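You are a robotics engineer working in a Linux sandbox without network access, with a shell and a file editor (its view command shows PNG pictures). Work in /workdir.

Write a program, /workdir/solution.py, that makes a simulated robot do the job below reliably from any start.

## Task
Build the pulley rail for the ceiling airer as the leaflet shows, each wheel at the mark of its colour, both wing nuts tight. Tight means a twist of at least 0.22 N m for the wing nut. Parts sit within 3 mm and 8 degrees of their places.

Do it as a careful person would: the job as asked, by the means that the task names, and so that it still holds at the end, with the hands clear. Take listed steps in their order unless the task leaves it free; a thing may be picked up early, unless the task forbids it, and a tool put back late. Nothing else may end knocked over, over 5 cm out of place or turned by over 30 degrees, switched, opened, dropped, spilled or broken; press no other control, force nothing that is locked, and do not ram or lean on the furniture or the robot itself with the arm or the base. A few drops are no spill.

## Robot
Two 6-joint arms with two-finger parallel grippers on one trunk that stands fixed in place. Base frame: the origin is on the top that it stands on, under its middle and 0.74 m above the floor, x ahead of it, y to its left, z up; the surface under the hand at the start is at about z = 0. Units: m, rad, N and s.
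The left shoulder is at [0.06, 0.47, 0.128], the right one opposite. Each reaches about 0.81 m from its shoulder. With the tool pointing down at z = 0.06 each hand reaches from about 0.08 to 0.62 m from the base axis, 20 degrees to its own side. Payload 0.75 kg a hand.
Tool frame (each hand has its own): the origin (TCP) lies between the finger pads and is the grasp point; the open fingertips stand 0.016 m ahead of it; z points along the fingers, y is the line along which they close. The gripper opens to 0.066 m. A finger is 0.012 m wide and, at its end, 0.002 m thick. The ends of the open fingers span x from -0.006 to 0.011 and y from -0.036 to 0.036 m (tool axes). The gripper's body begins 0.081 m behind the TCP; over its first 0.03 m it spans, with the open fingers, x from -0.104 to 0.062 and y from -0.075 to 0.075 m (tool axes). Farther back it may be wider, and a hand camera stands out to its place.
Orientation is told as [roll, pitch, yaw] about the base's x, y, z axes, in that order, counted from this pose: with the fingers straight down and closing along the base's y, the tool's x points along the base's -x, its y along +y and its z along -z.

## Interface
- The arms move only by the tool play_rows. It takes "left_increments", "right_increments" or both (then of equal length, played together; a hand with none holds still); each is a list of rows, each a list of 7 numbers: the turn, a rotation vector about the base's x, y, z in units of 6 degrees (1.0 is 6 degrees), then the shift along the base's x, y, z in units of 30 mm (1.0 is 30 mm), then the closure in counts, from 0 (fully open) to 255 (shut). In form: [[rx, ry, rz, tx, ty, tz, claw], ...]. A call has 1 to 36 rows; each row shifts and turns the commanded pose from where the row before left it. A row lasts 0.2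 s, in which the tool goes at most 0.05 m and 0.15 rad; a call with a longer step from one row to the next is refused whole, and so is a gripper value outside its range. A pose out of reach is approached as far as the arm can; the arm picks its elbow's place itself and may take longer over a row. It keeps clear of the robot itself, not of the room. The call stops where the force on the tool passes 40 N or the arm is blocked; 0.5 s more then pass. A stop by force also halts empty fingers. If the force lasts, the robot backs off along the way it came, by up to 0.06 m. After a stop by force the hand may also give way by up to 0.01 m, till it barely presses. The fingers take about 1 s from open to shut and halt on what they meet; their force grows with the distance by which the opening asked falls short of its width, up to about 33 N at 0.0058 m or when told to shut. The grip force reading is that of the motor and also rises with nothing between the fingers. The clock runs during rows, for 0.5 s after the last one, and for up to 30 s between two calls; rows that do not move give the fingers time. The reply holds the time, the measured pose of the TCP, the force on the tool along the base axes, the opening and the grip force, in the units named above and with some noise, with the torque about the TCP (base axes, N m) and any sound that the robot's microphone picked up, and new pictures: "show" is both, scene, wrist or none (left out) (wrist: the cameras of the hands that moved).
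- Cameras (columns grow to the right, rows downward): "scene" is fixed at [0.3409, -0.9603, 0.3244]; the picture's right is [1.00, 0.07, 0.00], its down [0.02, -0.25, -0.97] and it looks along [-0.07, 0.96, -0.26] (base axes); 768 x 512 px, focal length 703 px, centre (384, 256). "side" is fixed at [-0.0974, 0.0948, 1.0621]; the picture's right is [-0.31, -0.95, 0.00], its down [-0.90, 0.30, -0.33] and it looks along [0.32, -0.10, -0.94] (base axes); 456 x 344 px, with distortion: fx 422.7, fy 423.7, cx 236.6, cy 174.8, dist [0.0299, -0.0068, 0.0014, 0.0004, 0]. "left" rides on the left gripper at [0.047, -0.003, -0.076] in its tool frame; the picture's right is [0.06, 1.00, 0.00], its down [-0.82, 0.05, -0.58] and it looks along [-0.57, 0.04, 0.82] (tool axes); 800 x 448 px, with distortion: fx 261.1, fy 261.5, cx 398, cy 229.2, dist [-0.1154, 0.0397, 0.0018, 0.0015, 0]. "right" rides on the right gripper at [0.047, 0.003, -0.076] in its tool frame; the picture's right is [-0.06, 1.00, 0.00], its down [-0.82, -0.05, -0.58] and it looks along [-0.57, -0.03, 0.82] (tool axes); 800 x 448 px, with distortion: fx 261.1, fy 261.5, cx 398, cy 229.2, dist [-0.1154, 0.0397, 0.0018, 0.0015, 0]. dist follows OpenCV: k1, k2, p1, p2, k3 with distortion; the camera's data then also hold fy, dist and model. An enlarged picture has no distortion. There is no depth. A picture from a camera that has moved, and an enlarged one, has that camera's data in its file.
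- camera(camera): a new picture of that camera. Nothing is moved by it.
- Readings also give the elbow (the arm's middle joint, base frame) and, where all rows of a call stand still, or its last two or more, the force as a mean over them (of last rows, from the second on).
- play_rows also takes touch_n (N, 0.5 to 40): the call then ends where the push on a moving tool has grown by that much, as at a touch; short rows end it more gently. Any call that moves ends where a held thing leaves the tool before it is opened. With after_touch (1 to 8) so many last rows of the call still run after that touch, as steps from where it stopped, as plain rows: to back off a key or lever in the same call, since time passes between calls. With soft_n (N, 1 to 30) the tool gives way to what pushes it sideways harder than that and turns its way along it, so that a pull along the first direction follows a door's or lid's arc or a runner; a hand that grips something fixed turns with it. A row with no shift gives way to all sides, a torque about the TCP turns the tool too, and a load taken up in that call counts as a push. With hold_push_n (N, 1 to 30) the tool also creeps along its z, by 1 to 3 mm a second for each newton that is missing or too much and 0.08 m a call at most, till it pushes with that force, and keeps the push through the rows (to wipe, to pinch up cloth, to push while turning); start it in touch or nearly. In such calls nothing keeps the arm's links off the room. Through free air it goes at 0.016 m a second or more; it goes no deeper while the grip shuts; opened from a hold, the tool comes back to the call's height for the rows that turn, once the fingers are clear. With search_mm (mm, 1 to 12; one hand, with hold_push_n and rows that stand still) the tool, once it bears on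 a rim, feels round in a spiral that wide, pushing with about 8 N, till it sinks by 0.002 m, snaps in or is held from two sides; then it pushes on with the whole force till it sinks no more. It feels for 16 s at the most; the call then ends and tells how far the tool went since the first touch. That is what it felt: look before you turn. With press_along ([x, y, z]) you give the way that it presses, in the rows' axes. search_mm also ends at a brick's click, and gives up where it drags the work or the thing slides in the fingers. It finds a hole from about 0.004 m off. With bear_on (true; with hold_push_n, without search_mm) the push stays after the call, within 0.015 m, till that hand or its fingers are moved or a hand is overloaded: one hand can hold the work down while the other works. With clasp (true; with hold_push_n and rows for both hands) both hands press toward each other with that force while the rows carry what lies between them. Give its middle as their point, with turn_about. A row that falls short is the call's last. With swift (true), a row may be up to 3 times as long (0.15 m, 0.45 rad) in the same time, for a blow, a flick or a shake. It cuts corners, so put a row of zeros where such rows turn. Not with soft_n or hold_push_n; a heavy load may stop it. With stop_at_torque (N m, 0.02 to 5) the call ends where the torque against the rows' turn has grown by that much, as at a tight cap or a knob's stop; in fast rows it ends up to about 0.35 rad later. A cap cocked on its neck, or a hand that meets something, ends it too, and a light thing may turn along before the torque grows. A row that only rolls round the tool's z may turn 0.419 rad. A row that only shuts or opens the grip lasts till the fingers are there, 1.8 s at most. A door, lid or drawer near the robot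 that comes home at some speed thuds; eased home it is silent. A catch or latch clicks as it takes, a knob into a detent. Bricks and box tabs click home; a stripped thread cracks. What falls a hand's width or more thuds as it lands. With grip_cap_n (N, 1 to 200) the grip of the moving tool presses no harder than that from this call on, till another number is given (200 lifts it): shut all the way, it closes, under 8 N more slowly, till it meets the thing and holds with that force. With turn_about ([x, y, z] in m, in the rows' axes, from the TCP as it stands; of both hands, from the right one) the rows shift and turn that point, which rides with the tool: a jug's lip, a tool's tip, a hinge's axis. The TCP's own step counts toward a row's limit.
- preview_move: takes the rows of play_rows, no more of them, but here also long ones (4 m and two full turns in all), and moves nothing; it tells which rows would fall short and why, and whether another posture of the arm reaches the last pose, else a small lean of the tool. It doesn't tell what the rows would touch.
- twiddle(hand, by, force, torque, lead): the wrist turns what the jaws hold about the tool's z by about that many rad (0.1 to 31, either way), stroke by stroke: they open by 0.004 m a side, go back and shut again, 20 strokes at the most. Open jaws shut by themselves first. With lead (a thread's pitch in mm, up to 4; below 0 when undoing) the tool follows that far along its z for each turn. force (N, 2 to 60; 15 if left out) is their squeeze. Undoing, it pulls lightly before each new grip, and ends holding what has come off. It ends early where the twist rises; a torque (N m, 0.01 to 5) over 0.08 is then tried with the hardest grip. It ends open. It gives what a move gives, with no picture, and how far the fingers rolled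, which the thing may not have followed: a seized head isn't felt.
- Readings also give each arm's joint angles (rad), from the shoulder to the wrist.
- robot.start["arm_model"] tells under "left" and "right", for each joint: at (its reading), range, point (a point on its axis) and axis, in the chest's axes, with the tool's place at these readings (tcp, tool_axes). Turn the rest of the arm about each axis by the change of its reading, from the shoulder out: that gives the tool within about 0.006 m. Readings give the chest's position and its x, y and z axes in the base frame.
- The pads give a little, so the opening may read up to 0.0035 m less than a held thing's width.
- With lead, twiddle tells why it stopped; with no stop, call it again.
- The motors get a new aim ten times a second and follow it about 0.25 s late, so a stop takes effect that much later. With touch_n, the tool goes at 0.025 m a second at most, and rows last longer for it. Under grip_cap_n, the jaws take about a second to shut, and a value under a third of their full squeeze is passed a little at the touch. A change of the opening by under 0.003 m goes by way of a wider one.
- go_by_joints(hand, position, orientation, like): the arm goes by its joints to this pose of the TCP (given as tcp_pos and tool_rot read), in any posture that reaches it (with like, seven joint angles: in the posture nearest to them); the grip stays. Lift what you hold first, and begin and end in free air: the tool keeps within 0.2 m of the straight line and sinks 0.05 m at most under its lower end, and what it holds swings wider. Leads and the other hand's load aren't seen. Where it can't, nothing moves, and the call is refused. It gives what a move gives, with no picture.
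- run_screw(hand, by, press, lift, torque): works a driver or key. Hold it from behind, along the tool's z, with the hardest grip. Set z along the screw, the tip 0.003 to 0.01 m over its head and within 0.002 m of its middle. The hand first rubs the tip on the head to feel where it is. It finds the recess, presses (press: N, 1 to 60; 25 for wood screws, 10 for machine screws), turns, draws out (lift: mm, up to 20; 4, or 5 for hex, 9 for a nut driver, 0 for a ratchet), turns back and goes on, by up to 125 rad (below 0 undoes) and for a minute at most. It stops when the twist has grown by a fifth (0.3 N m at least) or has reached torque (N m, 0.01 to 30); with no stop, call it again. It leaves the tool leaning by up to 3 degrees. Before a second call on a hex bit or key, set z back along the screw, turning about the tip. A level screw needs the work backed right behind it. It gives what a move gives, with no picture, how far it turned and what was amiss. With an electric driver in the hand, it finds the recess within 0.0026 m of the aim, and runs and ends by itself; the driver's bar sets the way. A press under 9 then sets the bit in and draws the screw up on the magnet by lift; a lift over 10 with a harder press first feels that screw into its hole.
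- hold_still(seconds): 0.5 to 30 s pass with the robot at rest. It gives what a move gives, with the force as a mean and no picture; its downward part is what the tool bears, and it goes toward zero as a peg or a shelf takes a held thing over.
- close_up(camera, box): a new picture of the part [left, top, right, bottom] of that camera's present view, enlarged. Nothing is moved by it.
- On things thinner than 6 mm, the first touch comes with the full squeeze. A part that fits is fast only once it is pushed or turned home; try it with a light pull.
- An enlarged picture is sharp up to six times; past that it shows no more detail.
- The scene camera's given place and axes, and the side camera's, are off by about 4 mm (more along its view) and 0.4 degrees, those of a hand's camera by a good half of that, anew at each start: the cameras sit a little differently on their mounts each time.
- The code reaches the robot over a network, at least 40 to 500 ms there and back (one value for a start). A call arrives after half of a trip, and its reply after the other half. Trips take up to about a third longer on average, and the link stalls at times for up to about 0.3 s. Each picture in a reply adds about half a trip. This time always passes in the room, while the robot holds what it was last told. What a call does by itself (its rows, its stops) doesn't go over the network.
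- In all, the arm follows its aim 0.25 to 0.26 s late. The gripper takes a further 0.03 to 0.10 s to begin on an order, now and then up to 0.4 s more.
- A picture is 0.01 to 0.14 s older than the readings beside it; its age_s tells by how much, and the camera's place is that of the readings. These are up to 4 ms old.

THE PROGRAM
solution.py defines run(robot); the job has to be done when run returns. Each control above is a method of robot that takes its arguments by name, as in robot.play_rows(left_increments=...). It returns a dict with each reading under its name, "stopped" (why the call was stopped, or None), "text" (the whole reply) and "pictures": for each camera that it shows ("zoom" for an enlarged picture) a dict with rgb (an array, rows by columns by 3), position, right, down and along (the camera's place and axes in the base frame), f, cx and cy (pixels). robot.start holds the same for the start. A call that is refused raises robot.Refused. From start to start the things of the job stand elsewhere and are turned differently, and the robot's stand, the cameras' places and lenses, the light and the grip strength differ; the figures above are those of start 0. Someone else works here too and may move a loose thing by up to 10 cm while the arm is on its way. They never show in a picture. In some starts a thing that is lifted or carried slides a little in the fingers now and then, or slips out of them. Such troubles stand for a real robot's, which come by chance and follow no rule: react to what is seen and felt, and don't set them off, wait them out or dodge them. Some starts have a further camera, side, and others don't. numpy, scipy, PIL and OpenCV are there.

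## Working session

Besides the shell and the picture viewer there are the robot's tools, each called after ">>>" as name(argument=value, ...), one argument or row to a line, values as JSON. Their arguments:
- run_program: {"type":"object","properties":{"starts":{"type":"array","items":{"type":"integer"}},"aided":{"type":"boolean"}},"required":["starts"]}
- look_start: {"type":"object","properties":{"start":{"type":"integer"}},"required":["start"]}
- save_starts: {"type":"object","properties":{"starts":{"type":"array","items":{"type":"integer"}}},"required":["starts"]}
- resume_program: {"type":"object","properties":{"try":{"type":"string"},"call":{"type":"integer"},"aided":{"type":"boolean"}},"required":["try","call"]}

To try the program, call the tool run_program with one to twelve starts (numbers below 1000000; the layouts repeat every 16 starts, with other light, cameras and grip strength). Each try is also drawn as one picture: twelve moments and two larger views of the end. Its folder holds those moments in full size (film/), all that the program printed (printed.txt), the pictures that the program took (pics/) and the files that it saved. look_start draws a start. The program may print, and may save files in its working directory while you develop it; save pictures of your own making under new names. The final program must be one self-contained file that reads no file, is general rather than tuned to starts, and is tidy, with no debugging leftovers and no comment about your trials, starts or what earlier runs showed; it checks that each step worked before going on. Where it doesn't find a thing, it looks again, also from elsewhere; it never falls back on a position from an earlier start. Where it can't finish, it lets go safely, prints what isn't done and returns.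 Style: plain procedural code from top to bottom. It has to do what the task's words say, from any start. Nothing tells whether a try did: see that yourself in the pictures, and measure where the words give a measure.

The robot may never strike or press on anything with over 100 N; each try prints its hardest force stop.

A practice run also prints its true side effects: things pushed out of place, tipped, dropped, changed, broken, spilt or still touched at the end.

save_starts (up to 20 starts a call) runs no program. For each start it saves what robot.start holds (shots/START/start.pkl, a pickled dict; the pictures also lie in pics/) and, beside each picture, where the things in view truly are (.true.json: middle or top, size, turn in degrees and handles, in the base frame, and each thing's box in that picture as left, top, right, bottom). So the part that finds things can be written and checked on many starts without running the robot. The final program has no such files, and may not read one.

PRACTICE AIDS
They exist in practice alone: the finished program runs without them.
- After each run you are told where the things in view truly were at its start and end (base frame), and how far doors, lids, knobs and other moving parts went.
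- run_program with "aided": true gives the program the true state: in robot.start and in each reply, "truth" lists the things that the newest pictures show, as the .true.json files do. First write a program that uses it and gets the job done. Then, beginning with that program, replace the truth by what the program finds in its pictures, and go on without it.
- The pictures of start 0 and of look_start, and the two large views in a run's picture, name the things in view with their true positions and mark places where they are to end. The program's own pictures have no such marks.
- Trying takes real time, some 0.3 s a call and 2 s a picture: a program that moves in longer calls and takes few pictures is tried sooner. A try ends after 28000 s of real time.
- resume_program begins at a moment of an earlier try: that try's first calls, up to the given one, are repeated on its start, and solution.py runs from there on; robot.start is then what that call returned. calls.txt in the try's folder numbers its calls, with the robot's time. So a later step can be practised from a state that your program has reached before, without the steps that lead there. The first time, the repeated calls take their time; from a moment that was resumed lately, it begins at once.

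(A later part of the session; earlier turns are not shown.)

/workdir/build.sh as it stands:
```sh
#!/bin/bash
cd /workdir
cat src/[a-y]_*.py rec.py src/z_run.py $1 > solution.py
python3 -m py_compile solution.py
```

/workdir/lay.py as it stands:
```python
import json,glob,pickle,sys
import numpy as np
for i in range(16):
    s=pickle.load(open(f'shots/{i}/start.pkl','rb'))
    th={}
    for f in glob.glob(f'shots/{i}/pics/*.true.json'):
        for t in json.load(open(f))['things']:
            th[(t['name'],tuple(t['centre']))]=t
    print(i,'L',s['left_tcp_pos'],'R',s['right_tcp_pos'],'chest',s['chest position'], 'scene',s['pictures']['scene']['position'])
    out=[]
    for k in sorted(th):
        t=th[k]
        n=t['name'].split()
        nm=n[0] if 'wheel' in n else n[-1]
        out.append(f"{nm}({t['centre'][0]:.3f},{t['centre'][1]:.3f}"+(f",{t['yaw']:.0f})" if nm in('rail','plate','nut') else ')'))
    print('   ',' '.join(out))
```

```bash
cd /workdir && cat src/j_plan.py src/k_look.py
```

```text
# ---------------------------------------------------------------- choosing grasps and ways

def family(kind):
    return 'wheel' if kind in COLOURS else kind


def hold_of(kind, tilt):
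    """The pose in the tool that a part gets when it is gripped with this tilt."""
    T = hand_pose((0, 0, 0), 0, tilt)
    dip = 0.0051 * np.sin(tilt) + 0.0054 * (np.cos(tilt) - 1)
    T[:3, 3] = (0.012 if kind == 'plate' else 0, 0, GRIP_HEIGHT[family(kind)] + dip) - T[:3, :3] @ PAD
    return inv(T)


def tool_at(hold, place, yaw):
    return pose((0, 0, yaw), place) @ inv(hold)


def open_gap(kind):
    return min(GRIP_WIDTH[family(kind)] + (0.018 if kind in ('bush', 'nut') else 0.014), FULL_GAP)


def gripper_points(gap):
    points = []
    for up in (0, 0.004, 0.009, 0.016, 0.026, 0.04, 0.06):
        for x in np.linspace(-0.001 - 0.35 * up, 0.0086 + 0.19 * up, 4):
            points += [(x, s * (gap / 2 + y), 0.0144 - up) for s in (1, -1) for y in (0, 0.0016 + 0.5 * up)]
    points += [(x, y, -0.08) for x in (-0.035, 0, 0.035) for y in (-0.075, -0.05, 0.05, 0.075)]
    points += [(x, y, -0.08) for x in (-0.104, -0.07, 0.062) for y in (-0.03, 0, 0.03)]
    return np.array(points + [(x, y, -0.068) for x in (0.04, 0.06) for y in (-0.021, 0, 0.021)])


def obstacles(job, but=None):
    """Upright cylinders (x, y, radius, top): those known closely, and those known roughly."""
    close = [(*thing['place'], shape_of(thing['kind'])['radius'] + 0.004 * (thing['kind'] == 'bush') + 0.002,
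              0.021) for thing in job['things'] if thing is not but]
    on_rail = [(x, y, radius, top) for places, radius, top in
               ((STUDS, 0.004, STUD_TOP), (AXLES, 0.004, AXLE_TOP), (PINS, 0.0025, PIN_TOP)) for x, y in places]
    on_rail += [(x, y, 0.012, RAIL_TOP) for x in np.linspace(-0.17, 0.17, 21) for y in (-0.019, 0, 0.019)]
    for kind, x, y, z in job['fitted']:
        if kind == 'plate':
            on_rail += [(x, 0, 0.026, z + PLATE_THICK) for x in np.linspace(-0.14, 0.14, 15)]
        else:
            on_rail.append((x, y, PARTS[kind]['radius'], z + PARTS[kind]['height']))
    on_rail = np.array(on_rail)
    on_rail[:, :2] = apply(bar_pose(job, 'rail'), on_rail[:, :3] * (1, 1, 0))[:, :2]
    rest = [(*apply(bar_pose(job, 'plate'), (x, 0, 0))[:2], 0.029, 0.016) for x in np.linspace(-0.14, 0.14, 15)]
    rough = [(0, 0, 0.04, 1.0)] + [(*arm['shoulder'][:2], 0.07, 0.2) for arm in job['arms'].values()]
    return np.vstack([on_rail] + close + ([] if but == 'plate' else rest)), np.vstack([job['others'], rough])


def clearance(points, cylinders):
    middle = points[:, :2].mean(0)
    cylinders = cylinders[(np.linalg.norm(cylinders[:, :2] - middle, axis=1) < 0.24)
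                          & (cylinders[:, 3] > points[:, 2].min() - 0.03)]
    if not len(cylinders):
        return 1.0
    x, y, radius, top = cylinders.T
    aside = np.hypot(points[:, :1] - x, points[:, 1:2] - y) - radius
    return np.maximum(aside, points[:, 2:] - top).min()


def crowding(points, close, rough):
    """A cost that grows as the points come near to obstacles."""
    tight, loose = clearance(points, close), clearance(points, rough)
    return 3 * max(1 - tight / 0.008, 0) ** 2 + 20 * (tight < 0) + 3 * max(1 - loose / 0.025, 0) ** 2


def strain(arm, T):
    """A cost that grows toward the ends of the arm's reach."""
    q = joints(arm, T)
    if not 0.58 < q[2] < 2.95 or q[1] > 1.15 or abs(q[3]) > 1.3 or not 0.35 < q[4] < 2.1 or abs(q[5]) > 2.8:
        return np.inf
    return 0.05 * q[5] ** 2 + 0.1 * q[3] ** 2 + 2 * max(0.9 - q[2], 0) ** 2


def at_travel_height(T):
    return raised(T, max(TRAVEL_HEIGHT - T[2, 3], 0))


def ranked_yaws(arm, hold, place, gap, around, yaws=None):
    """The yaws with which the arm can hold a part at a place, as (cost, yaw), the best first."""
    points, ranked = gripper_points(gap), []
    for yaw in np.radians(np.arange(0, 360, 15)) if yaws is None else yaws:
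        T = tool_at(hold, place, yaw)
        cost = max(strain(arm, T), strain(arm, at_travel_height(T)))
        if cost < np.inf:
            ranked.append((cost + crowding(apply(T, points), *around), yaw))
    return sorted(ranked) or [(np.inf, 0.0)]


def way_to(job, arm, goal, points=None):
    """Corners of the clearest way to a pose: up, across and down."""
    start, end = at_travel_height(where(arm)), at_travel_height(goal)
    points = gripper_points(arm['gap']) if points is None else points
    hub = (0.24, 0.2 * arm['side'], 0.13)
    ways = [[], [placed(end, start[:3, 3])], [placed(start, end[:3, 3])], [placed(start, hub), placed(end, hub)],
            [raised(start, 0.06), raised(end, 0.06)]]
    rough, best = obstacles(job)[1], (np.inf, [])
    for number, corners in enumerate(ways):
        chain = [start] + corners + [end]
        poses = [T for a, b in zip(chain, chain[1:]) for T in between(arm, a, b)]
        cost = 0.05 * number + max(3 * max(1 - clearance(apply(T, points), rough) / 0.02, 0) ** 2
                                   + 10 * (joints(arm, T)[2] < 0.45) for T in poses)
        best = min(best, (cost, corners), key=lambda item: item[0])
        if cost < 0.3:
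            break
    return [start] + best[1] + [end, goal]


def placed(T, place):
    T = T.copy()
    T[:3, 3] = place
    return T


def can_go(job, arm, poses):
    """Asks the robot whether it can keep clear of itself at the end of this way."""
    aims = route(arm, [aim_for(arm, T) for T in poses])
    chain = [arm['aim']] + aims[::-1][::len(aims) // 30 + 1][::-1]
    reply = job['robot'].preview_move(**{arm['hand'] + '_increments': rows_of(chain, arm['claw'])})
    job['trace'].append('' if 'every row is in reach' in reply['text'] else reply['text'][:300])  #D
    return 'every row is in reach' in reply['text']


def tilt_cost(tilt):
    return 2 * tilt + 3 * (tilt > 0.35)


def plan_transfer(job, thing, seat):
    """Ways to bring a part to its seat, the best first: (cost, arm, tilt, yaws to pick it, who takes it over)."""
    kind = thing['kind']
    gap, place = open_gap(kind), np.r_[thing['place'], thing['z'] or 0]
    at_pick, at_seat = obstacles(job, thing), seat_obstacles(job, seat)
    yaws = thing['yaw'] + np.array([0, np.pi]) if kind == 'nut' and thing['z'] is not None else None
    picks, fits = [], {}
    for arm in job['arms'].values():
        for tilt in (0, 0.17, 0.33, 0.46, 0.6, 0.75):
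            hold = hold_of(kind, tilt)
            picks.append((arm, tilt, ranked_yaws(arm, hold, place, gap, at_pick, yaws)))
            if tilt < (0.1 if kind == 'nut' else 0.35):
                fits[arm['hand'], tilt] = ranked_yaws(arm, hold, seat_place(job, seat), gap, at_seat)[0][0]
    taker = min(fits, key=lambda key: fits[key] + tilt_cost(key[1]))
    plans = []
    for arm, tilt, ranked in picks:
        direct, indirect = fits.get((arm['hand'], tilt), np.inf), 1 + fits[taker] + tilt_cost(taker[1])
        for cost, yaw in ranked[:6]:
            plans.append((cost + tilt_cost(tilt) + min(direct, indirect), arm, tilt, yaw,
                          None if direct <= indirect else job['arms'][taker[0]]))
    return sorted((plan for plan in plans if plan[0] < np.inf), key=lambda plan: plan[0])


def seat_place(job, seat):
    return apply(bar_pose(job, 'rail'), seat[1:])


def seat_obstacles(job, seat):
    """The obstacles round a seat, without the pin itself and what is already on it."""
    close, rough = obstacles(job)
    own = (np.linalg.norm(close[:, :2] - seat_place(job, seat)[:2], axis=1) < 1e-4) | (close[:, 3] <= seat[3] + 1e-4)
    return close[~own], rough


def handover_spot(job, giver, taker, kind, hold):
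    """A clear place on the table, and a yaw, at which one hand can leave a part for the other."""
    close, rough = obstacles(job)
    solid, spots = np.vstack([close, rough]), []
    for x in np.arange(0.1, 0.46, 0.015):
        for y in np.arange(-0.2, 0.21, 0.015):
            room = (np.hypot(solid[:, 0] - x, solid[:, 1] - y) - solid[:, 2]).min()
            far = np.linalg.norm(taker['shoulder'][:2] - (x, y))
            if room > shape_of(kind)['radius'] + 0.012:
                spots.append((30 * max(0.055 - room, 0) + 15 * max(far - 0.52, 0) + 0.5 * abs(y) + 5 * max(0.16 - x, 0)
                              + 15 * max(np.linalg.norm(giver['shoulder'][:2] - (x, y)) - 0.52, 0), x, y))
    best = (np.inf, None, 0.0)
    for cost, x, y in sorted(spots)[:40]:
        if cost > best[0]:
            break
        for give, yaw in ranked_yaws(giver, hold, (x, y, 0), open_gap(kind), (close, rough))[:4 if kind == 'nut' else 1]:
            take = ranked_yaws(taker, hold_of(kind, 0), (x, y, 0), open_gap(kind), (close, rough),
                               yaw + np.array([0, np.pi]) if kind == 'nut' else None)[0][0]
            best = min(best, (cost + give + take, np.array([x, y, 0]), yaw), key=lambda item: item[0])
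    return best[1:]

# ---------------------------------------------------------------- looking

def noted(arm, pic):
    """A picture, with what the hand was doing when it was taken."""
    pic = dict(pic, gap=arm['gap'], load=None)
    if arm['holds']:
        pic['load'] = apply(arm['holds']['pose'], hull_of(arm['holds']['kind']))
    return pic


def hull_of(kind):
    if kind == 'plate':
        return np.array([(x, y, z) for x in np.linspace(-0.16, 0.16, 33) for y in (-0.027, 0.027) for z in (0, 0.004)])
    part = shape_of(kind)
    return np.vstack([arc((0, 0, z), 0.001 + part['radius'] + 0.004 * (kind == 'bush' and z == 0), 16)[:, :3]
                      for z in (0, part['height'])])


def wide_picture(job, arm):
    return noted(arm, job['robot'].camera(camera=arm['hand'])['pictures'][arm['hand']])


def enlarged(job, arm, middle, times):
    half = np.array([400, 224]) / times
    middle = np.clip(middle, half, (800, 448) - half)
    box = [int(v) for v in np.r_[middle - half, middle + half]]
    return noted(arm, job['robot'].close_up(camera=arm['hand'], box=box)['pictures']['zoom'])


def picture_of(job, arm, point, radius):
    """An enlarged picture of what lies within a radius of a point."""
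    point = apply(inv(where(arm) @ true_mount(arm)), point)
    return enlarged(job, arm, project(arm['lens'], point), np.clip(224 * point[2] / (radius * arm['lens']['f']), 1.5, 5.5))


def view_from(job, arm, T):
    reply = move(job, arm, way_to(job, arm, T) if job['things'] else [T], rest=2, show='wrist')
    return noted(arm, reply['pictures'][arm['hand']])


def park(job, arm):
    if np.linalg.norm(where(arm)[:2, 3] - (0.22, 0.42 * arm['side'])) > 0.03:
        move(job, arm, way_to(job, arm, hand_pose((0.22, 0.42 * arm['side'], 0.2), 0)))


def take_turn(job, arm):
    """Gets the other arm out of the way."""
    for other in job['arms'].values():
        if other is not arm:
            park(job, other)


def see_bars(job, arm, pic):
    """Fits rail and plate in a wide picture; tells whether it showed the rail."""
    shown = {}
    for name in ('rail', 'plate'):
        if name != 'plate' or job['plate_rests']:
            shown[name] = name in job['found'] and follow_bar(job, arm, pic, name) is not None
            if not shown[name] and name not in job['found']:
                shown[name] = find_bar(job, arm, pic, name)
            job['trace'].append((name[0], shown[name], job.pop('dbg', None)))  #D
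    return shown['rail']


def calibrate(job, arm):
    """Learns how the camera sits on the hand, and the joints' offsets from several views of the rail."""
    side, views = arm['side'], []
    take_turn(job, arm)
    for x, y, z in ((0.28, 0.09, 0.22), (0.22, 0.06, 0.24), (0.34, 0.12, 0.22), (0.26, 0.16, 0.27)):
        set_gap(job, arm, 0.03)
        move(job, arm, [hand_pose((x, side * y, z), 0)])
        learn_fingers(job, arm, enlarged(job, arm, (398, 185), 3))
        set_gap(job, arm, FULL_GAP)
        views.append(wide_picture(job, arm))
        if find_bar(job, arm, views[-1], 'rail'):
            break
    else:
        raise Setback('the rail was not found')
    job['trace'].append(job.pop('dbg', None))  #D
    x, y, _ = job['state'][SLOTS['rail']]
    for dx, dy, z, yaw, tilt in ((0, 0.11, 0.13, 0, 0), (0, 0.14, 0.12, -1.57, 0), (0.03, 0.14, 0.13, 1.2, 0),
                                 (-0.03, 0.09, 0.11, -0.9, 0.3)):
        for inward in (0, 0.03, 0.06, 0.09):
            T = hand_pose((x + dx, y + side * (dy + inward), z), side * yaw, tilt)
            if strain(arm, T) < np.inf:
                see_bars(job, arm, view_from(job, arm, T))
                break
    return views


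def survey(job, arm, shift=0.0):
    """Wide pictures of this arm's side of the table."""
    take_turn(job, arm)
    stations = [(0.37, 0.11, 0.23, 0), (0.24, 0.08, 0.22, -0.1), (0.16, 0.15, 0.22, -0.45), (0.18, 0.3, 0.24, -0.3),
                (0.28, 0.28, 0.25, 0), (0.43, 0.25, 0.27, 0), (0.47, 0.38, 0.28, 0.1), (0.3, 0.46, 0.26, -0.1)]
    views = []
    for x, y, z, tilt in stations:
        views.append(view_from(job, arm, hand_pose((x - shift, arm['side'] * (y + shift), z), 0, tilt)))
        see_bars(job, arm, views[-1])
    return [(arm, pic) for pic in views]


def read_marks(job, views):
    """The colour of the mark at each axle."""
    samples = [[] for _ in AXLES]
    for arm, pic in views:
        T, blind = inv(true_camera(arm, pic)) @ bar_pose(job, 'rail'), behind_fingers(arm, pic)
        for found, (x, _) in zip(samples, AXLES):
            uv = in_picture(pic, T, line((x - 0.007, -0.022, RAIL_TOP), (x + 0.007, -0.022, RAIL_TOP), 5), blind)[1]
            found += [tones(pic)[v, u, 1:] for u, v in uv.round().astype(int)]
    if not all(samples):
        raise Setback('the marks on the rail were not seen')
    hues = [np.arctan2(*(np.median(found, axis=0) + (0.11, 0.14))[::-1]) for found in samples]
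    known = {colour: np.arctan2(LOOKS[colour][5][0] + 0.14, LOOKS[colour][4][0] + 0.11) for colour in COLOURS}
    job['trace'].append((np.round(hues, 2), known))  #D
    return min(permutations(COLOURS), key=lambda order: sum(wrap(h - known[c]) ** 2 for h, c in zip(hues, order)))


def outline_of(kind):
    return plate_outline if kind == 'plate' else nut_outline if kind == 'nut' else partial(round_outline, family(kind))


def see_part(job, arm, kind, T, span):
    """The pose of a part that stands within span of the pose T, or None."""
    part = shape_of(kind)
    pic = picture_of(job, arm, apply(T, (0, 0, part['height'] / 2)), part['radius'] + 0.006 + span)
    camera = true_camera(arm, pic)
    turns = [(0, 0, a) for a in np.arange(0, np.pi, 0.2)] if kind == 'nut' else [(0, 0, 0)]
    seen, share, _ = locate(pic, outline_of(kind), inv(camera) @ T, [0.02, 0.02, 3] + [span] * 2 + [0.01], span,
                            span / 2 + 0.002, behind_fingers(arm, pic), turns)
    seen = camera @ seen
    job['trace'].append(('see', round(share, 2), ((seen - T)[:3, 3] * 1e3).round(1), np.degrees(seen[:2, 2]).round(1)))  #D
    return seen if share > 0.5 and seen[2, 2] > 0.995 else None


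def see_held(job, arm):
    """Measures how the part lies in the fingers."""
    held = arm['holds']
    kind, mount = held['kind'], true_mount(arm)
    part = shape_of(kind)
    pic = picture_of(job, arm, apply(where(arm) @ held['pose'], (0, 0, part['height'] / 2)), part['radius'] + 0.009)
    pic['load'] = None
    turns = [(0, a, 0) for a in (0, -0.12, 0.12, -0.25, 0.25)]
    seen, share, _ = locate(pic, outline_of(kind), inv(mount) @ held['pose'], [0.03, 0.15, 0.1] + [0.005] * 3, 0.006,
                            0.005, behind_fingers(arm, pic), turns)
    job['trace'].append(('held', round(share, 2), (step_between(held['pose'], mount @ seen) * ([57.3] * 3 + [1e3] * 3)).round(1)))  #D
    if share > 0.45:
        held['pose'] = mount @ seen
    return share > 0.45


def see_rail(job, arm):
    """Brings the rail's place up to date from where the hand stands."""
    loosen(job, 'rail', 0.002, 0.008)
    seen = follow_bar(job, arm, enlarged(job, arm, (398, 135), 1.8), 'rail', 60)
    job['trace'].append(('rail', job.pop('dbg', None)))  #D
    return seen is not None
```

```bash
cd /workdir && cat src/l_steps.py src/z_run.py rec.py k.py dev.py; python3 lay.py
```

```text
# ---------------------------------------------------------------- picking and placing

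def upright_hold(arm, place, yaw):
    """The tool's pose that puts the held part upright at a place."""
    return tool_at(arm['holds']['pose'], place, yaw)


def part_pose(arm):
    return where(arm) @ arm['holds']['pose']


def still_held(arm):
    return abs(arm['gap'] - GRIP_WIDTH[family(arm['holds']['kind'])] + 0.001) < 0.0035


def carry(job, arm, goal):
    move(job, arm, way_to(job, arm, goal), rest=1)
    if not still_held(arm):
        raise Setback('the %s slipped out of the fingers' % arm['holds']['kind'])


def let_go(job, arm):
    set_gap(job, arm, open_gap(arm['holds']['kind']))
    arm['holds'] = None
    rise(job, arm, 0.045)


def pick(job, arm, thing, tilt, yaw):
    """Looks at a part, grips it and lifts it; False if it was not where it was thought to be."""
    kind = thing['kind']
    hold, height = hold_of(kind, tilt), shape_of(kind)['height']
    place = np.r_[thing['place'], thing['z'] if thing['z'] is not None else PEG_HEIGHT * (kind == 'washer')]
    arm['claw'] = 255 * (1 - max(open_gap(kind), 0.04) / FULL_GAP)
    for span in (0.016, 0.008):
        move(job, arm, way_to(job, arm, raised(tool_at(hold, place, yaw), 0.045)) if span > 0.01 else
             [raised(tool_at(hold, place, yaw), 0.04)], rest=2)
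        seen = see_part(job, arm, kind, pose((0, 0, thing['yaw']), place), span)
        if seen is None:
            return False
        moved, place = np.linalg.norm(seen[:2, 3] - place[:2]), seen[:3, 3]
        thing['place'] = place[:2]
        if moved < 0.008:
            break
    grasp = tool_at(hold, place, yaw)
    arm['claw'] = 255 * (1 - open_gap(kind) / FULL_GAP)
    settle(job, arm, raised(grasp, height + 0.011 - GRIP_HEIGHT[family(kind)]), 0.0008)
    sink(job, arm, where(arm)[2, 3] - grasp[2, 3])
    job['trace'].append(('at', ((where(arm) - grasp)[:3, 3] * 1e3).round(1)))  #D
    if where(arm)[2, 3] - grasp[2, 3] > 0.003:
        rise(job, arm, 0.04)
        return False
    set_gap(job, arm, 0)
    arm['holds'] = dict(kind=kind, pose=inv(where(arm)) @ pose((0, 0, yaw), place))
    job['trace'].append(('gap', arm['gap']))  #D
    if not still_held(arm):
        let_go(job, arm)
        return False
    job['things'] = [other for other in job['things'] if other is not thing]
    rise(job, arm, 0.03)
    return True


def put_down(job, arm, place, yaw):
    """Stands the held part on the table."""
    kind = arm['holds']['kind']
    carry(job, arm, upright_hold(arm, place + (0, 0, 0.03), yaw))
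    see_held(job, arm)
    settle(job, arm, upright_hold(arm, place + (0, 0, 0.006), yaw), 0.003)
    sink(job, arm, part_pose(arm)[2, 3] + 0.004, 5)
    job['trace'].append(('down', (part_pose(arm)[2, 3] * 1e3).round(1)))  #D
    place = part_pose(arm)[:2, 3]
    let_go(job, arm)
    job['things'].append(dict(kind=kind, score=1.0, scores={kind: 1.0}, place=place, yaw=yaw, z=0.0))


def pin_top(seat):
    return STUD_TOP if seat[1:3] in STUDS else PIN_TOP if seat[1:3] in PINS else AXLE_TOP


def line_up(job, arm, seat, yaw, first):
    """Brings the held part just over its pin, by what the hand's camera shows of both."""
    over = (seat[0], seat[1], seat[2], pin_top(seat))
    goal = upright_hold(arm, seat_place(job, over) + (0, 0, 0.016), yaw)
    if first:
        carry(job, arm, goal)
    else:
        move(job, arm, [goal], rest=2)
    if not see_rail(job, arm) or not see_held(job, arm):
        return False
    return settle(job, arm, upright_hold(arm, seat_place(job, over) + (0, 0, 0.004), yaw), 0.0005)


def push_on(job, arm, seat):
    """Slides the held part down its pin; tells whether it got to its seat."""
    for force in (6, 9, 13):
        before = part_pose(arm)[2, 3]
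        sink(job, arm, before - seat[3] + 0.002, force)
        height = part_pose(arm)[2, 3]
        job['trace'].append(('z', ((part_pose(arm)[:3, 3] - seat_place(job, seat)) * 1e3).round(1)))  #D
        if height < seat[3] + 0.0015:
            return True
        if before - height < 0.0007 and height > pin_top(seat) - 0.003:
            break
    return False


def insert(job, arm, seat):
    kind = arm['holds']['kind']
    yaw = ranked_yaws(arm, arm['holds']['pose'], seat_place(job, seat), open_gap(kind), seat_obstacles(job, seat))[0][1]
    job['trace'].append(('yaw', round(np.degrees(wrap(yaw - job['state'][32])))))  #D
    for attempt in range(5):
        if line_up(job, arm, seat, yaw, attempt == 0) and push_on(job, arm, seat):
            let_go(job, arm)
            job['fitted'].append((family(kind),) + seat[1:])
            see_part(job, arm, kind, pose(shift=seat_place(job, seat)), 0.004)
            return
        rise(job, arm, max(pin_top(seat) - part_pose(arm)[2, 3], 0) + 0.015)
    raise Setback('the %s does not go on its pin' % kind)


def fetch(job, seat, wanted):
    """Gets a part for a seat into a hand that can fit it, by way of the table if need be."""
    kind = seat[0]
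    for _ in range(6):
        likely = sorted((thing for thing in job['things'] if thing['kind'] == kind), key=lambda t: -t['score'])[:wanted]
        if not likely:
            raise Setback('no %s was found' % kind)
        thing = max(likely, key=lambda t: t['place'][1] + (t['z'] is not None))
        for _, arm, tilt, yaw, taker in plan_transfer(job, thing, seat)[:12]:
            take_turn(job, arm)
            grasp = tool_at(hold_of(kind, tilt), np.r_[thing['place'], 0.02], yaw)
            if can_go(job, arm, way_to(job, arm, grasp)):
                break
        else:
            raise Setback('the %s is out of reach' % kind)
        say(job, kind, thing['place'].round(3), arm['hand'], tilt, round(np.degrees(yaw)), round(_, 2), 'over' if taker else '')  #D
        if not pick(job, arm, thing, tilt, yaw):
            raise Setback('the %s was not picked' % kind)
        if taker is None:
            return arm
        put_down(job, arm, *handover_spot(job, arm, taker, kind, arm['holds']['pose']))
    raise Setback('no %s could be fetched' % kind)


def say(job, *words):  #D
    print('   ', ' '.join(str(t) for t in job['trace']).replace('np.float64', '').replace('np.float32', '').replace('array', '').replace("'", '').replace(', ', ',').replace('  ', ' '))  #D
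    job['trace'].clear()  #D
    print('[%d]' % (len(LOG) - 1), *words)  #D


def prepare(robot):
    job = dict(robot=robot, arms={hand: make_arm(robot.start, hand) for hand in ('left', 'right')}, found=set(),
               fitted=[], things=[], others=np.zeros((0, 4)), plate_rests=True)
    job['trace'] = []  #D
    start_filter(job)
    for arm in job['arms'].values():
        rebase(job, arm, hand_pose((0.22, 0.42 * arm['side'], 0.22), 0))
    views = []
    for arm in job['arms'].values():
        views += [(arm, pic) for pic in calibrate(job, arm)]
        views += survey(job, arm)
        move(job, arm, [hand_pose((0.22, 0.42 * arm['side'], 0.22), 0)])
        say(job, 'calibrated', np.degrees(arm['errors'][:6]).round(1))  #D
    job['things'] = things_in(views)
    chart(job, views)
    job['marks'] = read_marks(job, views)
    say(job, job['marks'], [(t['kind'], round(float(t['score']), 2)) for t in job['things']])  #D
    return job


def seats_of(job):
    """The leaflet's steps; each seat is a kind of part and its place on the rail."""
    def leftmost_first(kind, places, z):
        return sorted(((kind, x, y, z) for x, y in places), key=lambda seat: -seat_place(job, seat)[1])
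    return (leftmost_first('spacer', STUDS, RAIL_TOP) + leftmost_first('roller', PINS, RAIL_TOP)
            + leftmost_first('bush', AXLES, RAIL_TOP)
            + [(colour, x, y, RAIL_TOP + 0.002) for colour, (x, y) in zip(job['marks'], AXLES)])


def run(robot):
    robot = Rec(robot)  #D
    job = prepare(robot)
    seats = seats_of(job)
    try:
        for number, seat in enumerate(seats):
            checkpoint(job, number)  #D
            insert(job, fetch(job, seat, sum(other[0] == seat[0] for other in seats[number:])), seat)
        checkpoint(job, len(seats))  #D
    except Setback as setback:
        say(job, 'Not done:', setback)

import pickle, time
LOG=[]
def slim(r):
    return {k:({c:{a:b for a,b in p.items() if a!='rgb'} for c,p in v.items()} if k=='pictures' else v) for k,v in r.items()}
class Rec:
    def __init__(s,robot): s.r=robot; s.start=robot.start; s.Refused=robot.Refused; s.last=robot.start; LOG.append(('start',{},slim(robot.start),0)); s.f=open('log.pkl','wb'); pickle.dump(LOG[0],s.f)
    def __getattr__(s,name):
        f=getattr(s.r,name)
        def g(**k):
            t=time.time(); r=f(**k)
            LOG.append((name,k,slim(r),time.time()-t))
            if 'left_tcp_pos' in r: s.last=r
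            pickle.dump(LOG[-1],s.f); s.f.flush()
            return r
        return g
def checkpoint(job,number):
    pickle.dump(({k:v for k,v in job.items() if k!='robot'},len(LOG)-1),open('ck%02d.pkl'%number,'wb'))
    say(job,'step',number)
from dev import *
import glob as _g
for _f in sorted(_g.glob('/workdir/src/[a-y]_*.py')): exec(compile(open(_f).read(),_f,'exec'))
import numpy as np, cv2, json, glob, pickle, os
from scipy.spatial.transform import Rotation as Rot
from scipy.optimize import least_squares
from mont import mont
np.set_printoptions(precision=3,suppress=True,linewidth=200)
R0=np.diag([-1.,1.,-1.])
def rotm(rpy): return Rot.from_euler('xyz',rpy).as_matrix()@R0
def load(f):
    f=f[:-4] if f.endswith('.png') else f
    p=json.load(open(f+'.json')); p['rgb']=cv2.imread(f+'.png')[:,:,::-1].copy(); return p
def campose(p):
    R=np.array([p['right'],p['down'],p['along']],float).T
    u,_,v=np.linalg.svd(R); T=np.eye(4); T[:3,:3]=u@v; T[:3,3]=p['position']; return T
def proj(p,P):
    x=P[...,0]/P[...,2]; y=P[...,1]/P[...,2]
    if 'dist' in p:
        k1,k2,p1,p2,k3=p['dist']; r=x*x+y*y; s=1+r*(k1+r*(k2+r*k3))
        x,y=x*s+2*p1*x*y+p2*(r+2*x*x), y*s+p1*(r+2*y*y)+2*p2*x*y
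    return np.stack([p['f']*x+p['cx']-.5,p.get('fy',p['f'])*y+p['cy']-.5],-1)
def app(T,P): return P@T[:3,:3].T+T[:3,3]
def inv(T): return np.linalg.inv(T)
def se3(r,t):
    T=np.eye(4); T[:3,:3]=Rot.from_rotvec(r).as_matrix(); T[:3,3]=t; return T
def topview(p,T,x0,x1,y0,y1,z,res):
    # T: object->camera
    xs=np.arange(x0,x1,res); ys=np.arange(y1,y0,-res)
    X,Y=np.meshgrid(xs,ys); P=app(T,np.stack([X,Y,np.full_like(X,z)],-1))
    uv=proj(p,P).astype(np.float32); uv[P[...,2]<0.01]=-1
    return cv2.remap(p['rgb'],uv[...,0],uv[...,1],cv2.INTER_LINEAR)
def readlog(d):
    L=[]
    with open(d+'/log.pkl','rb') as f:
        while True:
            try: L.append(pickle.load(f))
            except EOFError: return L
0 L [0.3453, 0.068, 0.2051] R [0.2862, -0.2072, 0.3031] chest [-0.0001, 0.0, 0.128] scene [ 0.3409 -0.9603  0.3244]
    spacer(0.190,-0.252) spacer(0.215,-0.074) blue(0.112,0.234) bush(0.179,0.128) bush(0.237,0.001) bush(0.325,0.286) bush(0.426,0.150) green(0.386,0.319) washer(0.432,-0.296) red(0.308,0.182) rail(0.308,-0.046,-92) plate(0.431,-0.078,-90) roller(0.205,-0.164) roller(0.385,-0.408) roller(0.476,-0.407) yellow(0.069,0.096)
1 L [0.3425, 0.0822, 0.2049] R [0.3123, -0.1629, 0.2356] chest [-0.0002, 0.0, 0.128] scene [-0.3687  0.5132  0.4018]
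    spacer(0.217,-0.082) spacer(0.238,-0.278) blue(0.122,0.170) bush(0.210,0.057) bush(0.235,-0.004) bush(0.365,-0.063) bush(0.410,0.271) green(0.324,0.276) washer(0.430,-0.268) red(0.395,0.188) rail(0.302,-0.050,-90) plate(0.430,-0.050,-90) roller(0.182,-0.419) roller(0.298,-0.393) roller(0.363,-0.133) yellow(0.211,0.190)
2 L [0.3241, 0.1406, 0.2607] R [0.3069, -0.1748, 0.2468] chest [-0.0001, -0.0001, 0.1282] scene [ 0.1634 -0.8315  0.394 ]
    spacer(0.203,-0.197) spacer(0.443,-0.350) blue(0.247,0.390) bush(0.364,0.253) bush(0.369,-0.024) bush(0.489,0.233) bush(0.548,0.233) green(0.465,0.302) washer(0.442,-0.219) red(0.282,0.281) rail(0.302,0.000,-90) plate(0.453,-0.002,-93) roller(0.087,-0.045) roller(0.185,-0.338) roller(0.219,-0.067) yellow(0.126,0.181)
3 L [0.3441, 0.0775, 0.2052] R [0.2851, -0.2094, 0.3166] chest [0.0001, 0.0, 0.1282] scene [ 0.0353 -0.9369  0.461 ]
    spacer(0.308,-0.277) spacer(0.509,-0.433) blue(0.162,0.259) bush(0.207,0.170) bush(0.229,-0.150) bush(0.358,0.324) bush(0.500,0.006) green(0.336,0.262) washer(0.430,-0.268) red(0.324,0.183) rail(0.318,-0.049,-83) plate(0.430,-0.050,-90) roller(0.089,-0.238) roller(0.245,-0.308) roller(0.355,-0.277) yellow(0.135,-0.009)
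4 L [0.3395, 0.0942, 0.2049] R [0.3891, -0.2721, 0.2068] chest [-0.0001, 0.0001, 0.1277] scene [-0.2763  0.6142  0.4487]
    spacer(0.146,-0.056) spacer(0.357,-0.440) blue(0.098,0.130) bush(0.196,0.269) bush(0.202,-0.093) bush(0.206,0.014) bush(0.415,0.160) green(0.316,0.241) washer(0.430,-0.268) red(0.223,0.189) rail(0.309,-0.031,-93) plate(0.430,-0.050,-90) roller(0.061,-0.274) roller(0.157,-0.335) roller(0.219,-0.249) yellow(0.205,0.076)
5 L [0.3241, 0.1419, 0.2797] R [0.3131, -0.1626, 0.2401] chest [0.0, -0.0001, 0.128] scene [-0.0254 -0.9834  0.3886]
    spacer(0.211,-0.329) spacer(0.337,-0.233) blue(0.177,0.155) bush(0.088,0.176) bush(0.369,0.166) bush(0.446,0.269) bush(0.508,0.251) green(0.365,0.280) washer(0.466,-0.209) red(0.344,0.071) rail(0.234,-0.079,88) plate(0.458,0.009,-88) roller(0.056,-0.331) roller(0.447,-0.402) roller(0.501,-0.354) yellow(0.270,0.169)
6 L [0.3686, 0.1958, 0.2064] R [0.328, -0.1281, 0.2524] chest [0.0002, -0.0001, 0.1281] scene [ 0.1103 -0.8587  0.5225]
    spacer(0.090,-0.159) spacer(0.161,-0.115) blue(0.229,0.324) bush(0.067,0.210) bush(0.152,-0.064) bush(0.400,0.378) bush(0.404,0.241) green(0.348,0.301) washer(0.471,-0.221) red(0.341,0.219) rail(0.311,-0.006,-89) plate(0.451,-0.004,-85) roller(0.173,-0.014) roller(0.246,-0.007) roller(0.417,-0.347) yellow(0.188,0.170)
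7 L [0.3306, 0.1242, 0.2523] R [0.3139, -0.1617, 0.2358] chest [-0.0, -0.0002, 0.1281] scene [-0.1217 -0.988   0.4247]
    spacer(0.270,-0.429) spacer(0.313,-0.369) blue(0.177,0.205) bush(0.096,0.326) bush(0.108,0.032) bush(0.293,0.328) bush(0.662,0.204) green(0.429,0.287) washer(0.446,-0.240) red(0.356,0.185) rail(0.302,-0.046,-78) plate(0.443,-0.022,-89) roller(0.170,-0.324) roller(0.276,-0.291) roller(0.379,-0.419) yellow(0.258,0.197)
8 L [0.2873, -0.0047, 0.2038] R [0.3069, -0.3663, 0.2834] chest [-0.0, 0.0, 0.1282] scene [ 0.5094 -0.9832  0.5621]
    spacer(0.339,-0.388) spacer(0.421,-0.574) blue(0.170,0.178) bush(0.192,-0.145) bush(0.236,0.204) bush(0.372,0.038) bush(0.510,0.136) green(0.326,0.231) washer(0.430,-0.368) red(0.244,0.124) rail(0.289,-0.131,-94) plate(0.430,-0.150,-90) roller(0.128,-0.342) roller(0.301,-0.516) roller(0.339,-0.528) yellow(0.116,-0.087)
9 L [0.3348, 0.1085, 0.2051] R [0.3302, -0.1207, 0.2056] chest [0.0001, -0.0001, 0.1282] scene [ 0.4984 -0.9425  0.401 ]
    spacer(0.362,-0.336) spacer(0.593,-0.350) blue(0.203,0.281) bush(0.300,0.151) bush(0.430,0.176) bush(0.431,0.220) bush(0.519,0.272) green(0.428,0.295) washer(0.430,-0.268) red(0.335,0.260) rail(0.318,-0.065,-97) plate(0.430,-0.050,-90) roller(0.186,-0.332) roller(0.220,-0.305) roller(0.274,-0.334) yellow(0.179,0.204)
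10 L [0.3678, 0.1982, 0.2063] R [0.3298, -0.1213, 0.2058] chest [-0.0001, -0.0001, 0.1279] scene [0.3536 0.8569 0.4124]
    spacer(0.206,-0.435) spacer(0.545,-0.392) blue(0.177,0.294) bush(0.088,0.104) bush(0.153,0.098) bush(0.279,0.287) bush(0.573,0.230) green(0.431,0.278) washer(0.419,-0.239) red(0.361,0.232) rail(0.297,-0.031,-95) plate(0.421,-0.021,-91) roller(0.187,-0.280) roller(0.223,-0.092) roller(0.285,-0.371) yellow(0.280,0.201)
11 L [0.3264, 0.1332, 0.2061] R [0.3187, -0.1508, 0.2542] chest [0.0001, 0.0001, 0.1279] scene [ 0.0858 -0.8658  0.5282]
    spacer(0.114,-0.182) spacer(0.138,-0.090) blue(0.203,0.085) bush(0.039,0.256) bush(0.325,0.345) bush(0.440,0.147) bush(0.515,0.239) green(0.255,0.166) washer(0.453,-0.291) red(0.338,0.206) rail(0.310,-0.067,-82) plate(0.438,-0.074,-86) roller(0.156,-0.155) roller(0.223,-0.412) roller(0.230,-0.144) yellow(0.115,-0.027)
12 L [0.3355, 0.1064, 0.2334] R [0.362, -0.2068, 0.2062] chest [0.0, 0.0001, 0.128] scene [0.4955 0.8099 0.3979]
    spacer(0.119,-0.271) spacer(0.305,-0.373) blue(0.277,0.270) bush(0.180,0.225) bush(0.434,0.311) bush(0.469,0.263) bush(0.655,0.143) green(0.433,0.193) washer(0.436,-0.262) red(0.338,0.169) rail(0.296,-0.057,-91) plate(0.449,-0.044,-93) roller(0.216,-0.282) roller(0.237,0.034) roller(0.353,-0.141) yellow(0.171,0.146)
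13 L [0.3498, 0.0358, 0.2039] R [0.3178, -0.319, 0.3171] chest [-0.0, 0.0, 0.1279] scene [ 0.0665 -0.9613  0.5127]
    spacer(0.188,-0.175) spacer(0.400,-0.449) blue(0.145,0.227) bush(0.116,-0.127) bush(0.239,-0.057) bush(0.425,0.166) bush(0.470,0.115) green(0.432,0.250) washer(0.416,-0.308) red(0.346,0.158) rail(0.312,-0.095,-89) plate(0.416,-0.090,-90) roller(0.208,-0.127) roller(0.250,-0.386) roller(0.361,-0.421) yellow(0.154,0.121)
14 L [0.3278, 0.1323, 0.2611] R [0.3079, -0.1721, 0.2436] chest [-0.0002, 0.0, 0.128] scene [0.0307 0.7862 0.4724]
    spacer(0.263,-0.406) spacer(0.541,-0.309) blue(0.193,0.306) bush(0.180,0.119) bush(0.273,0.275) bush(0.454,0.159) bush(0.497,-0.024) green(0.402,0.275) washer(0.431,-0.288) red(0.313,0.196) rail(0.333,-0.064,-86) plate(0.431,-0.070,-90) roller(0.264,-0.181) roller(0.287,-0.369) roller(0.482,-0.401) yellow(0.081,0.112)
15 L [0.3427, 0.0834, 0.2063] R [0.3059, -0.2859, 0.3099] chest [-0.0001, -0.0, 0.1279] scene [ 0.1381 -0.9839  0.4078]
    spacer(0.104,-0.141) spacer(0.329,-0.346) blue(0.099,0.283) bush(0.086,0.015) bush(0.269,0.250) bush(0.287,0.161) bush(0.410,0.130) green(0.307,0.322) washer(0.406,-0.307) red(0.327,0.228) rail(0.257,-0.087,86) plate(0.405,-0.089,-90) roller(0.262,-0.408) roller(0.346,-0.161) roller(0.485,-0.340) yellow(0.344,0.155)
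```

```bash
cd /workdir && ./build.sh && wc -l solution.py
```

```text
1417 solution.py
```

>>> run_program(
  starts=[1,4],
)

```text
start 1: the program ran to its end; ended at 222 s after 125 calls; force stops 0; side effects: airer spacer0 is still touched; picture: runs/009_start1/film.png
truly, at the start (base frame, m): steel pulley rail middle [0.302, -0.05, 0.02], turned -90.0 degrees; white guide roller middle [0.363, -0.133, 0.009], turned 99.0 degrees; white guide roller middle [0.298, -0.393, 0.009], turned -27.0 degrees; white guide roller middle [0.182, -0.419, 0.009], turned 0.0 degrees; brass bush middle [0.41, 0.271, 0.009], turned 137.0 degrees; red pulley wheel middle [0.395, 0.188, 0.007], turned -135.0 degrees; brass bush middle [0.235, -0.004, 0.009], turned 63.0 degrees; yellow pulley wheel middle [0.211, 0.19, 0.007], turned 32.0 degrees; brass bush middle [0.21, 0.057, 0.009], turned 31.0 degrees; green pulley wheel middle [0.324, 0.276, 0.007], turned -74.0 degrees; brass bush middle [0.365, -0.063, 0.009], turned -137.0 degrees; blue pulley wheel middle [0.122, 0.17, 0.007], turned 13.0 degrees; teal cover plate middle [0.43, -0.05, 0.014], turned -90.0 degrees; black spacer middle [0.217, -0.082, 0.009], turned -87.0 degrees; orange fibre washer middle [0.43, -0.268, 0.016], turned -90.0 degrees; black spacer middle [0.238, -0.278, 0.009], turned 168.0 degrees
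truly, at the end (base frame, m): steel pulley rail middle [0.304, -0.052, 0.02], turned -90.0 degrees; white guide roller middle [0.363, -0.133, 0.009], turned 99.0 degrees; white guide roller middle [0.298, -0.393, 0.009], turned -27.0 degrees; white guide roller middle [0.182, -0.419, 0.009], turned 0.0 degrees; brass bush middle [0.41, 0.271, 0.009], turned 137.0 degrees; red pulley wheel middle [0.395, 0.188, 0.007], turned -135.0 degrees; brass bush middle [0.235, -0.004, 0.009], turned 63.0 degrees; yellow pulley wheel middle [0.211, 0.19, 0.007], turned 32.0 degrees; brass bush middle [0.21, 0.057, 0.009], turned 31.0 degrees; green pulley wheel middle [0.324, 0.276, 0.007], turned -74.0 degrees; brass bush middle [0.365, -0.063, 0.009], turned -137.0 degrees; blue pulley wheel middle [0.122, 0.17, 0.007], turned 13.0 degrees; teal cover plate middle [0.43, -0.05, 0.014], turned -90.0 degrees; black spacer middle [0.305, 0.092, 0.055], turned -74.0 degrees; orange fibre washer middle [0.43, -0.268, 0.016], turned -90.0 degrees; black spacer middle [0.238, -0.278, 0.009], turned 168.0 degrees
e,((0.69),2)) (p,np.True_,((0.45),[(0.86)])) (r,True,((0.79),9)) (p,True,((0.85),2)) (r,True,((0.85),6)) (p,False,None) (r,True,((0.75),1)) (p,True,((0.87),1)) (r,True,((0.73),5)) (p,True,((0.85),2)) (r,True,((0.75),1)) (p,True,((0.83),0)) (r,True,((0.82),1)) (p,True,((0.85),0)) (r,False,None) (p,False,None) (r,True,((0.75),1)) (p,False,None) (r,False,None) (p,True,((0.88),2)) (r,False,None) (p,False,None) (r,True,((0.71),0)) (p,False,None)
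[20] calibrated [-0.5  0.1  0.1 -0.8 -0.7  3.5]
    ((0.83),[(0.51),(0.75)]) (r,True,((0.7),4)) (p,True,((0.77),1)) (r,True,((0.77),4)) (p,True,((0.85),2)) (r,True,((0.82),2)) (p,False,None) (r,True,((0.73),1)) (p,True,((0.87),2)) (r,True,((0.77),2)) (p,True,((0.79),0)) (r,True,((0.82),1)) (p,True,((0.8),1)) (r,True,((0.83),1)) (p,True,((0.79),1)) (r,False,None) (p,False,None) (r,True,((0.73),1)) (p,False,None) (r,False,None) (p,True,((0.8),1)) (r,False,None) (p,True,((0.79),1)) (r,True,((0.72),1)) (p,False,None)
[38] calibrated [ 1.5  0.7 -0.5 -4.3 -0.5 -0.6]
    (([-0.02, 1.5 , 2.57,-2.16]),{red: (0.07233733053859501),yellow: (1.446441332248135),green: (2.464465081052801),blue: (-2.1341125882868646)})
[38] ('red', 'yellow', 'green', 'blue') [('spacer', 0.5), ('bush', 0.29), ('spacer', 0.51), ('bush', 0.47), ('blue', 0.76), ('washer', 0.43), ('washer', 0.47), ('roller', 0.51), ('red', 0.61), ('bush', 0.54), ('roller', 0.57), ('yellow', 0.77), ('bush', 0.32), ('green', 0.78), ('nut', 0.3), ('nut', 0.36), ('roller', 0.43)]
    
[38] step 0
    
[39] spacer [ 0.219 -0.083] left 0.17 285 0.34 
    (see,(0.86),([-1.1, 1.6, 1.7]),([ 0.2,-0.3])) 7.2 3.1 | 4.4 0.9 2.2 | 2.4 1.0 0.5 (at,([ 0.1,-0.2, 2. ])) (gap,0.0185) (yaw,30) (rail,((0.68),1)) (held,(0.86),([-0.1, 0.3, 0. , 1.4, 0.4, 0.1])) 3.0 0.7 0.3 (z,([-0.2,-0.3,36. ])) (z,([-0. ,-0.7,34.8])) (z,([ 0. ,-1.1,34.9])) (rail,((0.67),0)) (held,(0.85),([-0.2, 9.8, 0. ,-2.8,-0.1, 0.9])) 3.4 1.3 0.7 0.3 (z,([ 0.1,-0.3,36.4])) (z,([ 0.4,-0.8,36.4])) (rail,((0.73),1)) (held,(0.84),([ 0. , 0.7,-0. ,-0.2, 0. , 0. ])) 6.5 0.6 1.4 | 2.4 1.5 0.2 (z,([-0.3, 0.7,36. ])) (z,([-0.7, 0.4,35.5])) (rail,((0.73),2)) (held,(0.83),([ 0. , 0.2, 0. ,-0.1, 0. , 0. ])) 5.0 0.4 | 2.3 1.7 1.9 | 2.3 1.8 0.8 1.0 | 1.2 0.6 0.2 (z,([-1.1, 0.5,35.4])) (z,([-0.3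,-1. ,35.9])) (rail,((0.72),2)) (held,(0.83),([ 0.1, 1.1, 0. ,-0.3, 0. , 0.1])) 4.1 2.3 0.8 0.7 | 1.7 1.5 0.7 0.6 2.1 | 5.0 1.4 0.6 0.8 0.8 | 3.1 1.6 0.4 (z,([ 1. ,-1.1,36.8])) (z,([ 4.3,-6.6,36.8]))
[125] Not done: the spacer does not go on its pin

start 4: the program ran to its end; ended at 273 s after 148 calls; force stops 0; side effects: airer spacer1 is still touched; picture: runs/009_start4/film.png
truly, at the start (base frame, m): steel pulley rail middle [0.309, -0.031, 0.02], turned -93.0 degrees; white guide roller middle [0.157, -0.335, 0.009], turned 56.0 degrees; white guide roller middle [0.061, -0.274, 0.009], turned 166.0 degrees; white guide roller middle [0.219, -0.249, 0.009], turned -132.0 degrees; brass bush middle [0.202, -0.093, 0.009], turned -98.0 degrees; red pulley wheel middle [0.223, 0.189, 0.007], turned -71.0 degrees; brass bush middle [0.206, 0.014, 0.009], turned -152.0 degrees; yellow pulley wheel middle [0.205, 0.076, 0.007], turned 169.0 degrees; brass bush middle [0.415, 0.16, 0.009], turned -143.0 degrees; green pulley wheel middle [0.316, 0.241, 0.007], turned -81.0 degrees; brass bush middle [0.196, 0.269, 0.009], turned 178.0 degrees; blue pulley wheel middle [0.098, 0.13, 0.007], turned 71.0 degrees; teal cover plate middle [0.43, -0.05, 0.014], turned -90.0 degrees; black spacer middle [0.146, -0.056, 0.009], turned 167.0 degrees; orange fibre washer middle [0.43, -0.268, 0.016], turned -90.0 degrees; black spacer middle [0.357, -0.44, 0.009], turned -56.0 degrees
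truly, at the end (base frame, m): steel pulley rail middle [0.307, -0.034, 0.02], turned -93.0 degrees; white guide roller middle [0.157, -0.335, 0.009], turned 56.0 degrees; white guide roller middle [0.061, -0.274, 0.009], turned 166.0 degrees; white guide roller middle [0.219, -0.249, 0.009], turned -132.0 degrees; brass bush middle [0.202, -0.093, 0.009], turned -98.0 degrees; red pulley wheel middle [0.223, 0.189, 0.007], turned -71.0 degrees; brass bush middle [0.206, 0.014, 0.009], turned -152.0 degrees; yellow pulley wheel middle [0.205, 0.076, 0.007], turned 169.0 degrees; brass bush middle [0.415, 0.16, 0.009], turned -143.0 degrees; green pulley wheel middle [0.316, 0.241, 0.007], turned -81.0 degrees; brass bush middle [0.196, 0.269, 0.009], turned 178.0 degrees; blue pulley wheel middle [0.098, 0.13, 0.007], turned 71.0 degrees; teal cover plate middle [0.43, -0.05, 0.014], turned -90.0 degrees; black spacer middle [0.314, 0.111, 0.014], turned -177.0 degrees; orange fibre washer middle [0.43, -0.268, 0.016], turned -90.0 degrees; black spacer middle [0.3, -0.176, 0.058], turned -2.0 degrees
 0.3 -0.1  0.4  0.1  2.9]
    ((0.84),[(0.5),(0.75)]) (r,True,((0.69),0)) (p,True,((0.83),2)) (r,True,((0.77),4)) (p,True,((0.84),3)) (r,True,((0.83),1)) (p,False,None) (r,True,((0.74),4)) (p,True,((0.91),4)) (r,True,((0.78),3)) (p,True,((0.85),0)) (r,True,((0.85),1)) (p,True,((0.8),0)) (r,True,((0.84),0)) (p,True,((0.83),0)) (r,False,None) (p,False,None) (r,True,((0.71),2)) (p,False,None) (r,False,None) (p,True,((0.86),1)) (r,False,None) (p,True,((0.87),1)) (r,True,((0.68),1)) (p,False,None)
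[38] calibrated [-0.1  0.1 -0.4  0.7  0.2 -4.3]
    (([ 0.02, 1.51, 2.54,-2.18]),{red: (0.07233733053859501),yellow: (1.446441332248135),green: (2.464465081052801),blue: (-2.1341125882868646)})
[38] ('red', 'yellow', 'green', 'blue') [('yellow', 0.77), ('bush', 0.19), ('roller', 0.65), ('bush', 0.18), ('roller', 0.55), ('washer', 0.42), ('washer', 0.46), ('blue', 0.68), ('nut', 0.48), ('bush', 0.4), ('bush', 0.48), ('red', 0.7), ('spacer', 0.58), ('nut', 0.55), ('green', 0.73), ('roller', 0.49), ('spacer', 0.48)]
    
[38] step 0
    
[39] spacer [ 0.146 -0.055] left 0 285 0.0 
    (see,(0.9),([-0.3, 0.5, 1.9]),([ 0.2,-0.2])) 7.1 3.8 | 2.1 0.8 0.5 (at,([ 0.3,-0.2, 2.5])) (gap,0.0188) (yaw,32) (rail,((0.79),2)) (held,(0.9),([-0.2, 0.3, 0. , 0.8, 0.8, 0.2])) 4.0 0.7 0.7 | 1.2 1.0 1.3 0.5 (z,([ 0.3,-0.9,35.2])) (z,([ 0.1,-0.6,34.7])) (rail,((0.81),1)) (held,(0.88),([-0.2, 7.4, 0. ,-1.7,-0.1, 0.5])) 4.5 2.1 0.5 0.7 0.8 | 3.3 0.4 (z,([-0. ,-0.3,35. ])) (z,([ 0.6,-0.7, 3.3])) (z,([ 0.5,-0.7, 1.4])) (see,(0.79),([-0.7, 0. , 1.4]),([ 0.3,-0.3]))
[78] step 1
    
[80] spacer [ 0.359 -0.438] right 0 0 0.0 
    (see,(0.85),([ 0.2,-0.2, 1.3]),([-0.1, 0. ])) 3.8 1.6 2.6 | 3.5 1.2 0.6 (at,([-0.3, 0.4, 0.5])) (gap,0.0189) (yaw,137) (rail,((0.74),1)) (held,(0.82),([ 0.2,-0.1,-0. ,-0.2, 0. , 0.2])) 3.9 1.1 0.5 (z,([-1.3,-1.1,36.1])) (z,([-1.7,-1. ,35. ])) (z,([-2.8,-1.3,25.5])) (rail,((0.73),5)) (held,(0.84),([ 0.1,10.9, 0. ,-2.6, 0. , 0.9])) 1.9 0.8 0.6 (z,([-1. ,-0.7,36. ])) (z,([-1.4,-1.4,35.2])) (z,([-1.4,-1.2,34.6])) (rail,((0.73),0)) (held,(0.85),([-0.1, 6.7, 0. ,-1.6,-0. , 0.6])) 1.2 0.9 0.5 (z,([ 1.3, 1.9,36.5])) (z,([ 4.8, 5.8,36.4])) (rail,((0.69),1)) (held,(0.88),([-0.1, 1.5, 0. ,-0.3,-0. , 0.1])) 8.7 0.5 | 2.3 1.7 0.3 (z,([ 1.6, 1.9,36.4])) (z,([ 4.6, 4.7,36.4])) (rail,((0.7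),1)) (held,(0.87),([-0. , 1.9,-0. ,-0.4, 0. , 0.2])) 6.9 1.9 | 4.0 0.7 | 2.2 0.7 0.9 | 1.5 0.6 0.9 0.7 | (z,([ 1.6, 3.3,36.5])) (z,([ 4.4, 4.8,36.6]))
[148] Not done: the spacer does not go on its pin
```

```bash
cd /workdir && ls runs/009_start1/pics | tail -22 | tr '\n' ' '; sed -n 40,75p runs/009_start1/calls.txt | cut -c1-200
```

```text
054_zoom.json 054_zoom.png 071_zoom.json 071_zoom.png 072_zoom.json 072_zoom.png 082_zoom.json 082_zoom.png 083_zoom.json 083_zoom.png 094_zoom.json 094_zoom.png 095_zoom.json 095_zoom.png 108_zoom.json 108_zoom.png 109_zoom.json 109_zoom.png 129_zoom.json 129_zoom.png 130_zoom.json 130_zoom.png 40 97.0 s play_rows
41 97.1 s close_up
42 99.6 s play_rows
43 101.2 s play_rows
44 103.7 s play_rows
45 105.2 s play_rows
46 106.7 s play_rows
47 109.1 s play_rows
48 110.7 s play_rows
49 112.2 s play_rows
50 113.8 s play_rows
51 115.1 s play_rows
52 116.6 s play_rows
53 118.9 s play_rows
54 119.1 s close_up
55 119.5 s close_up
56 121.9 s play_rows
57 123.4 s play_rows
58 124.9 s play_rows
59 126.3 s play_rows
60 127.8 s play_rows
61 129.4 s play_rows
62 130.5 s play_rows
63 131.8 s play_rows
64 132.0 s close_up
65 132.4 s close_up
66 134.9 s play_rows
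67 136.5 s play_rows
68 137.9 s play_rows
69 139.4 s play_rows
70 140.8 s play_rows
71 142.2 s play_rows
72 143.3 s play_rows
73 144.6 s play_rows
74 144.8 s close_up
75 145.2 s close_up
```

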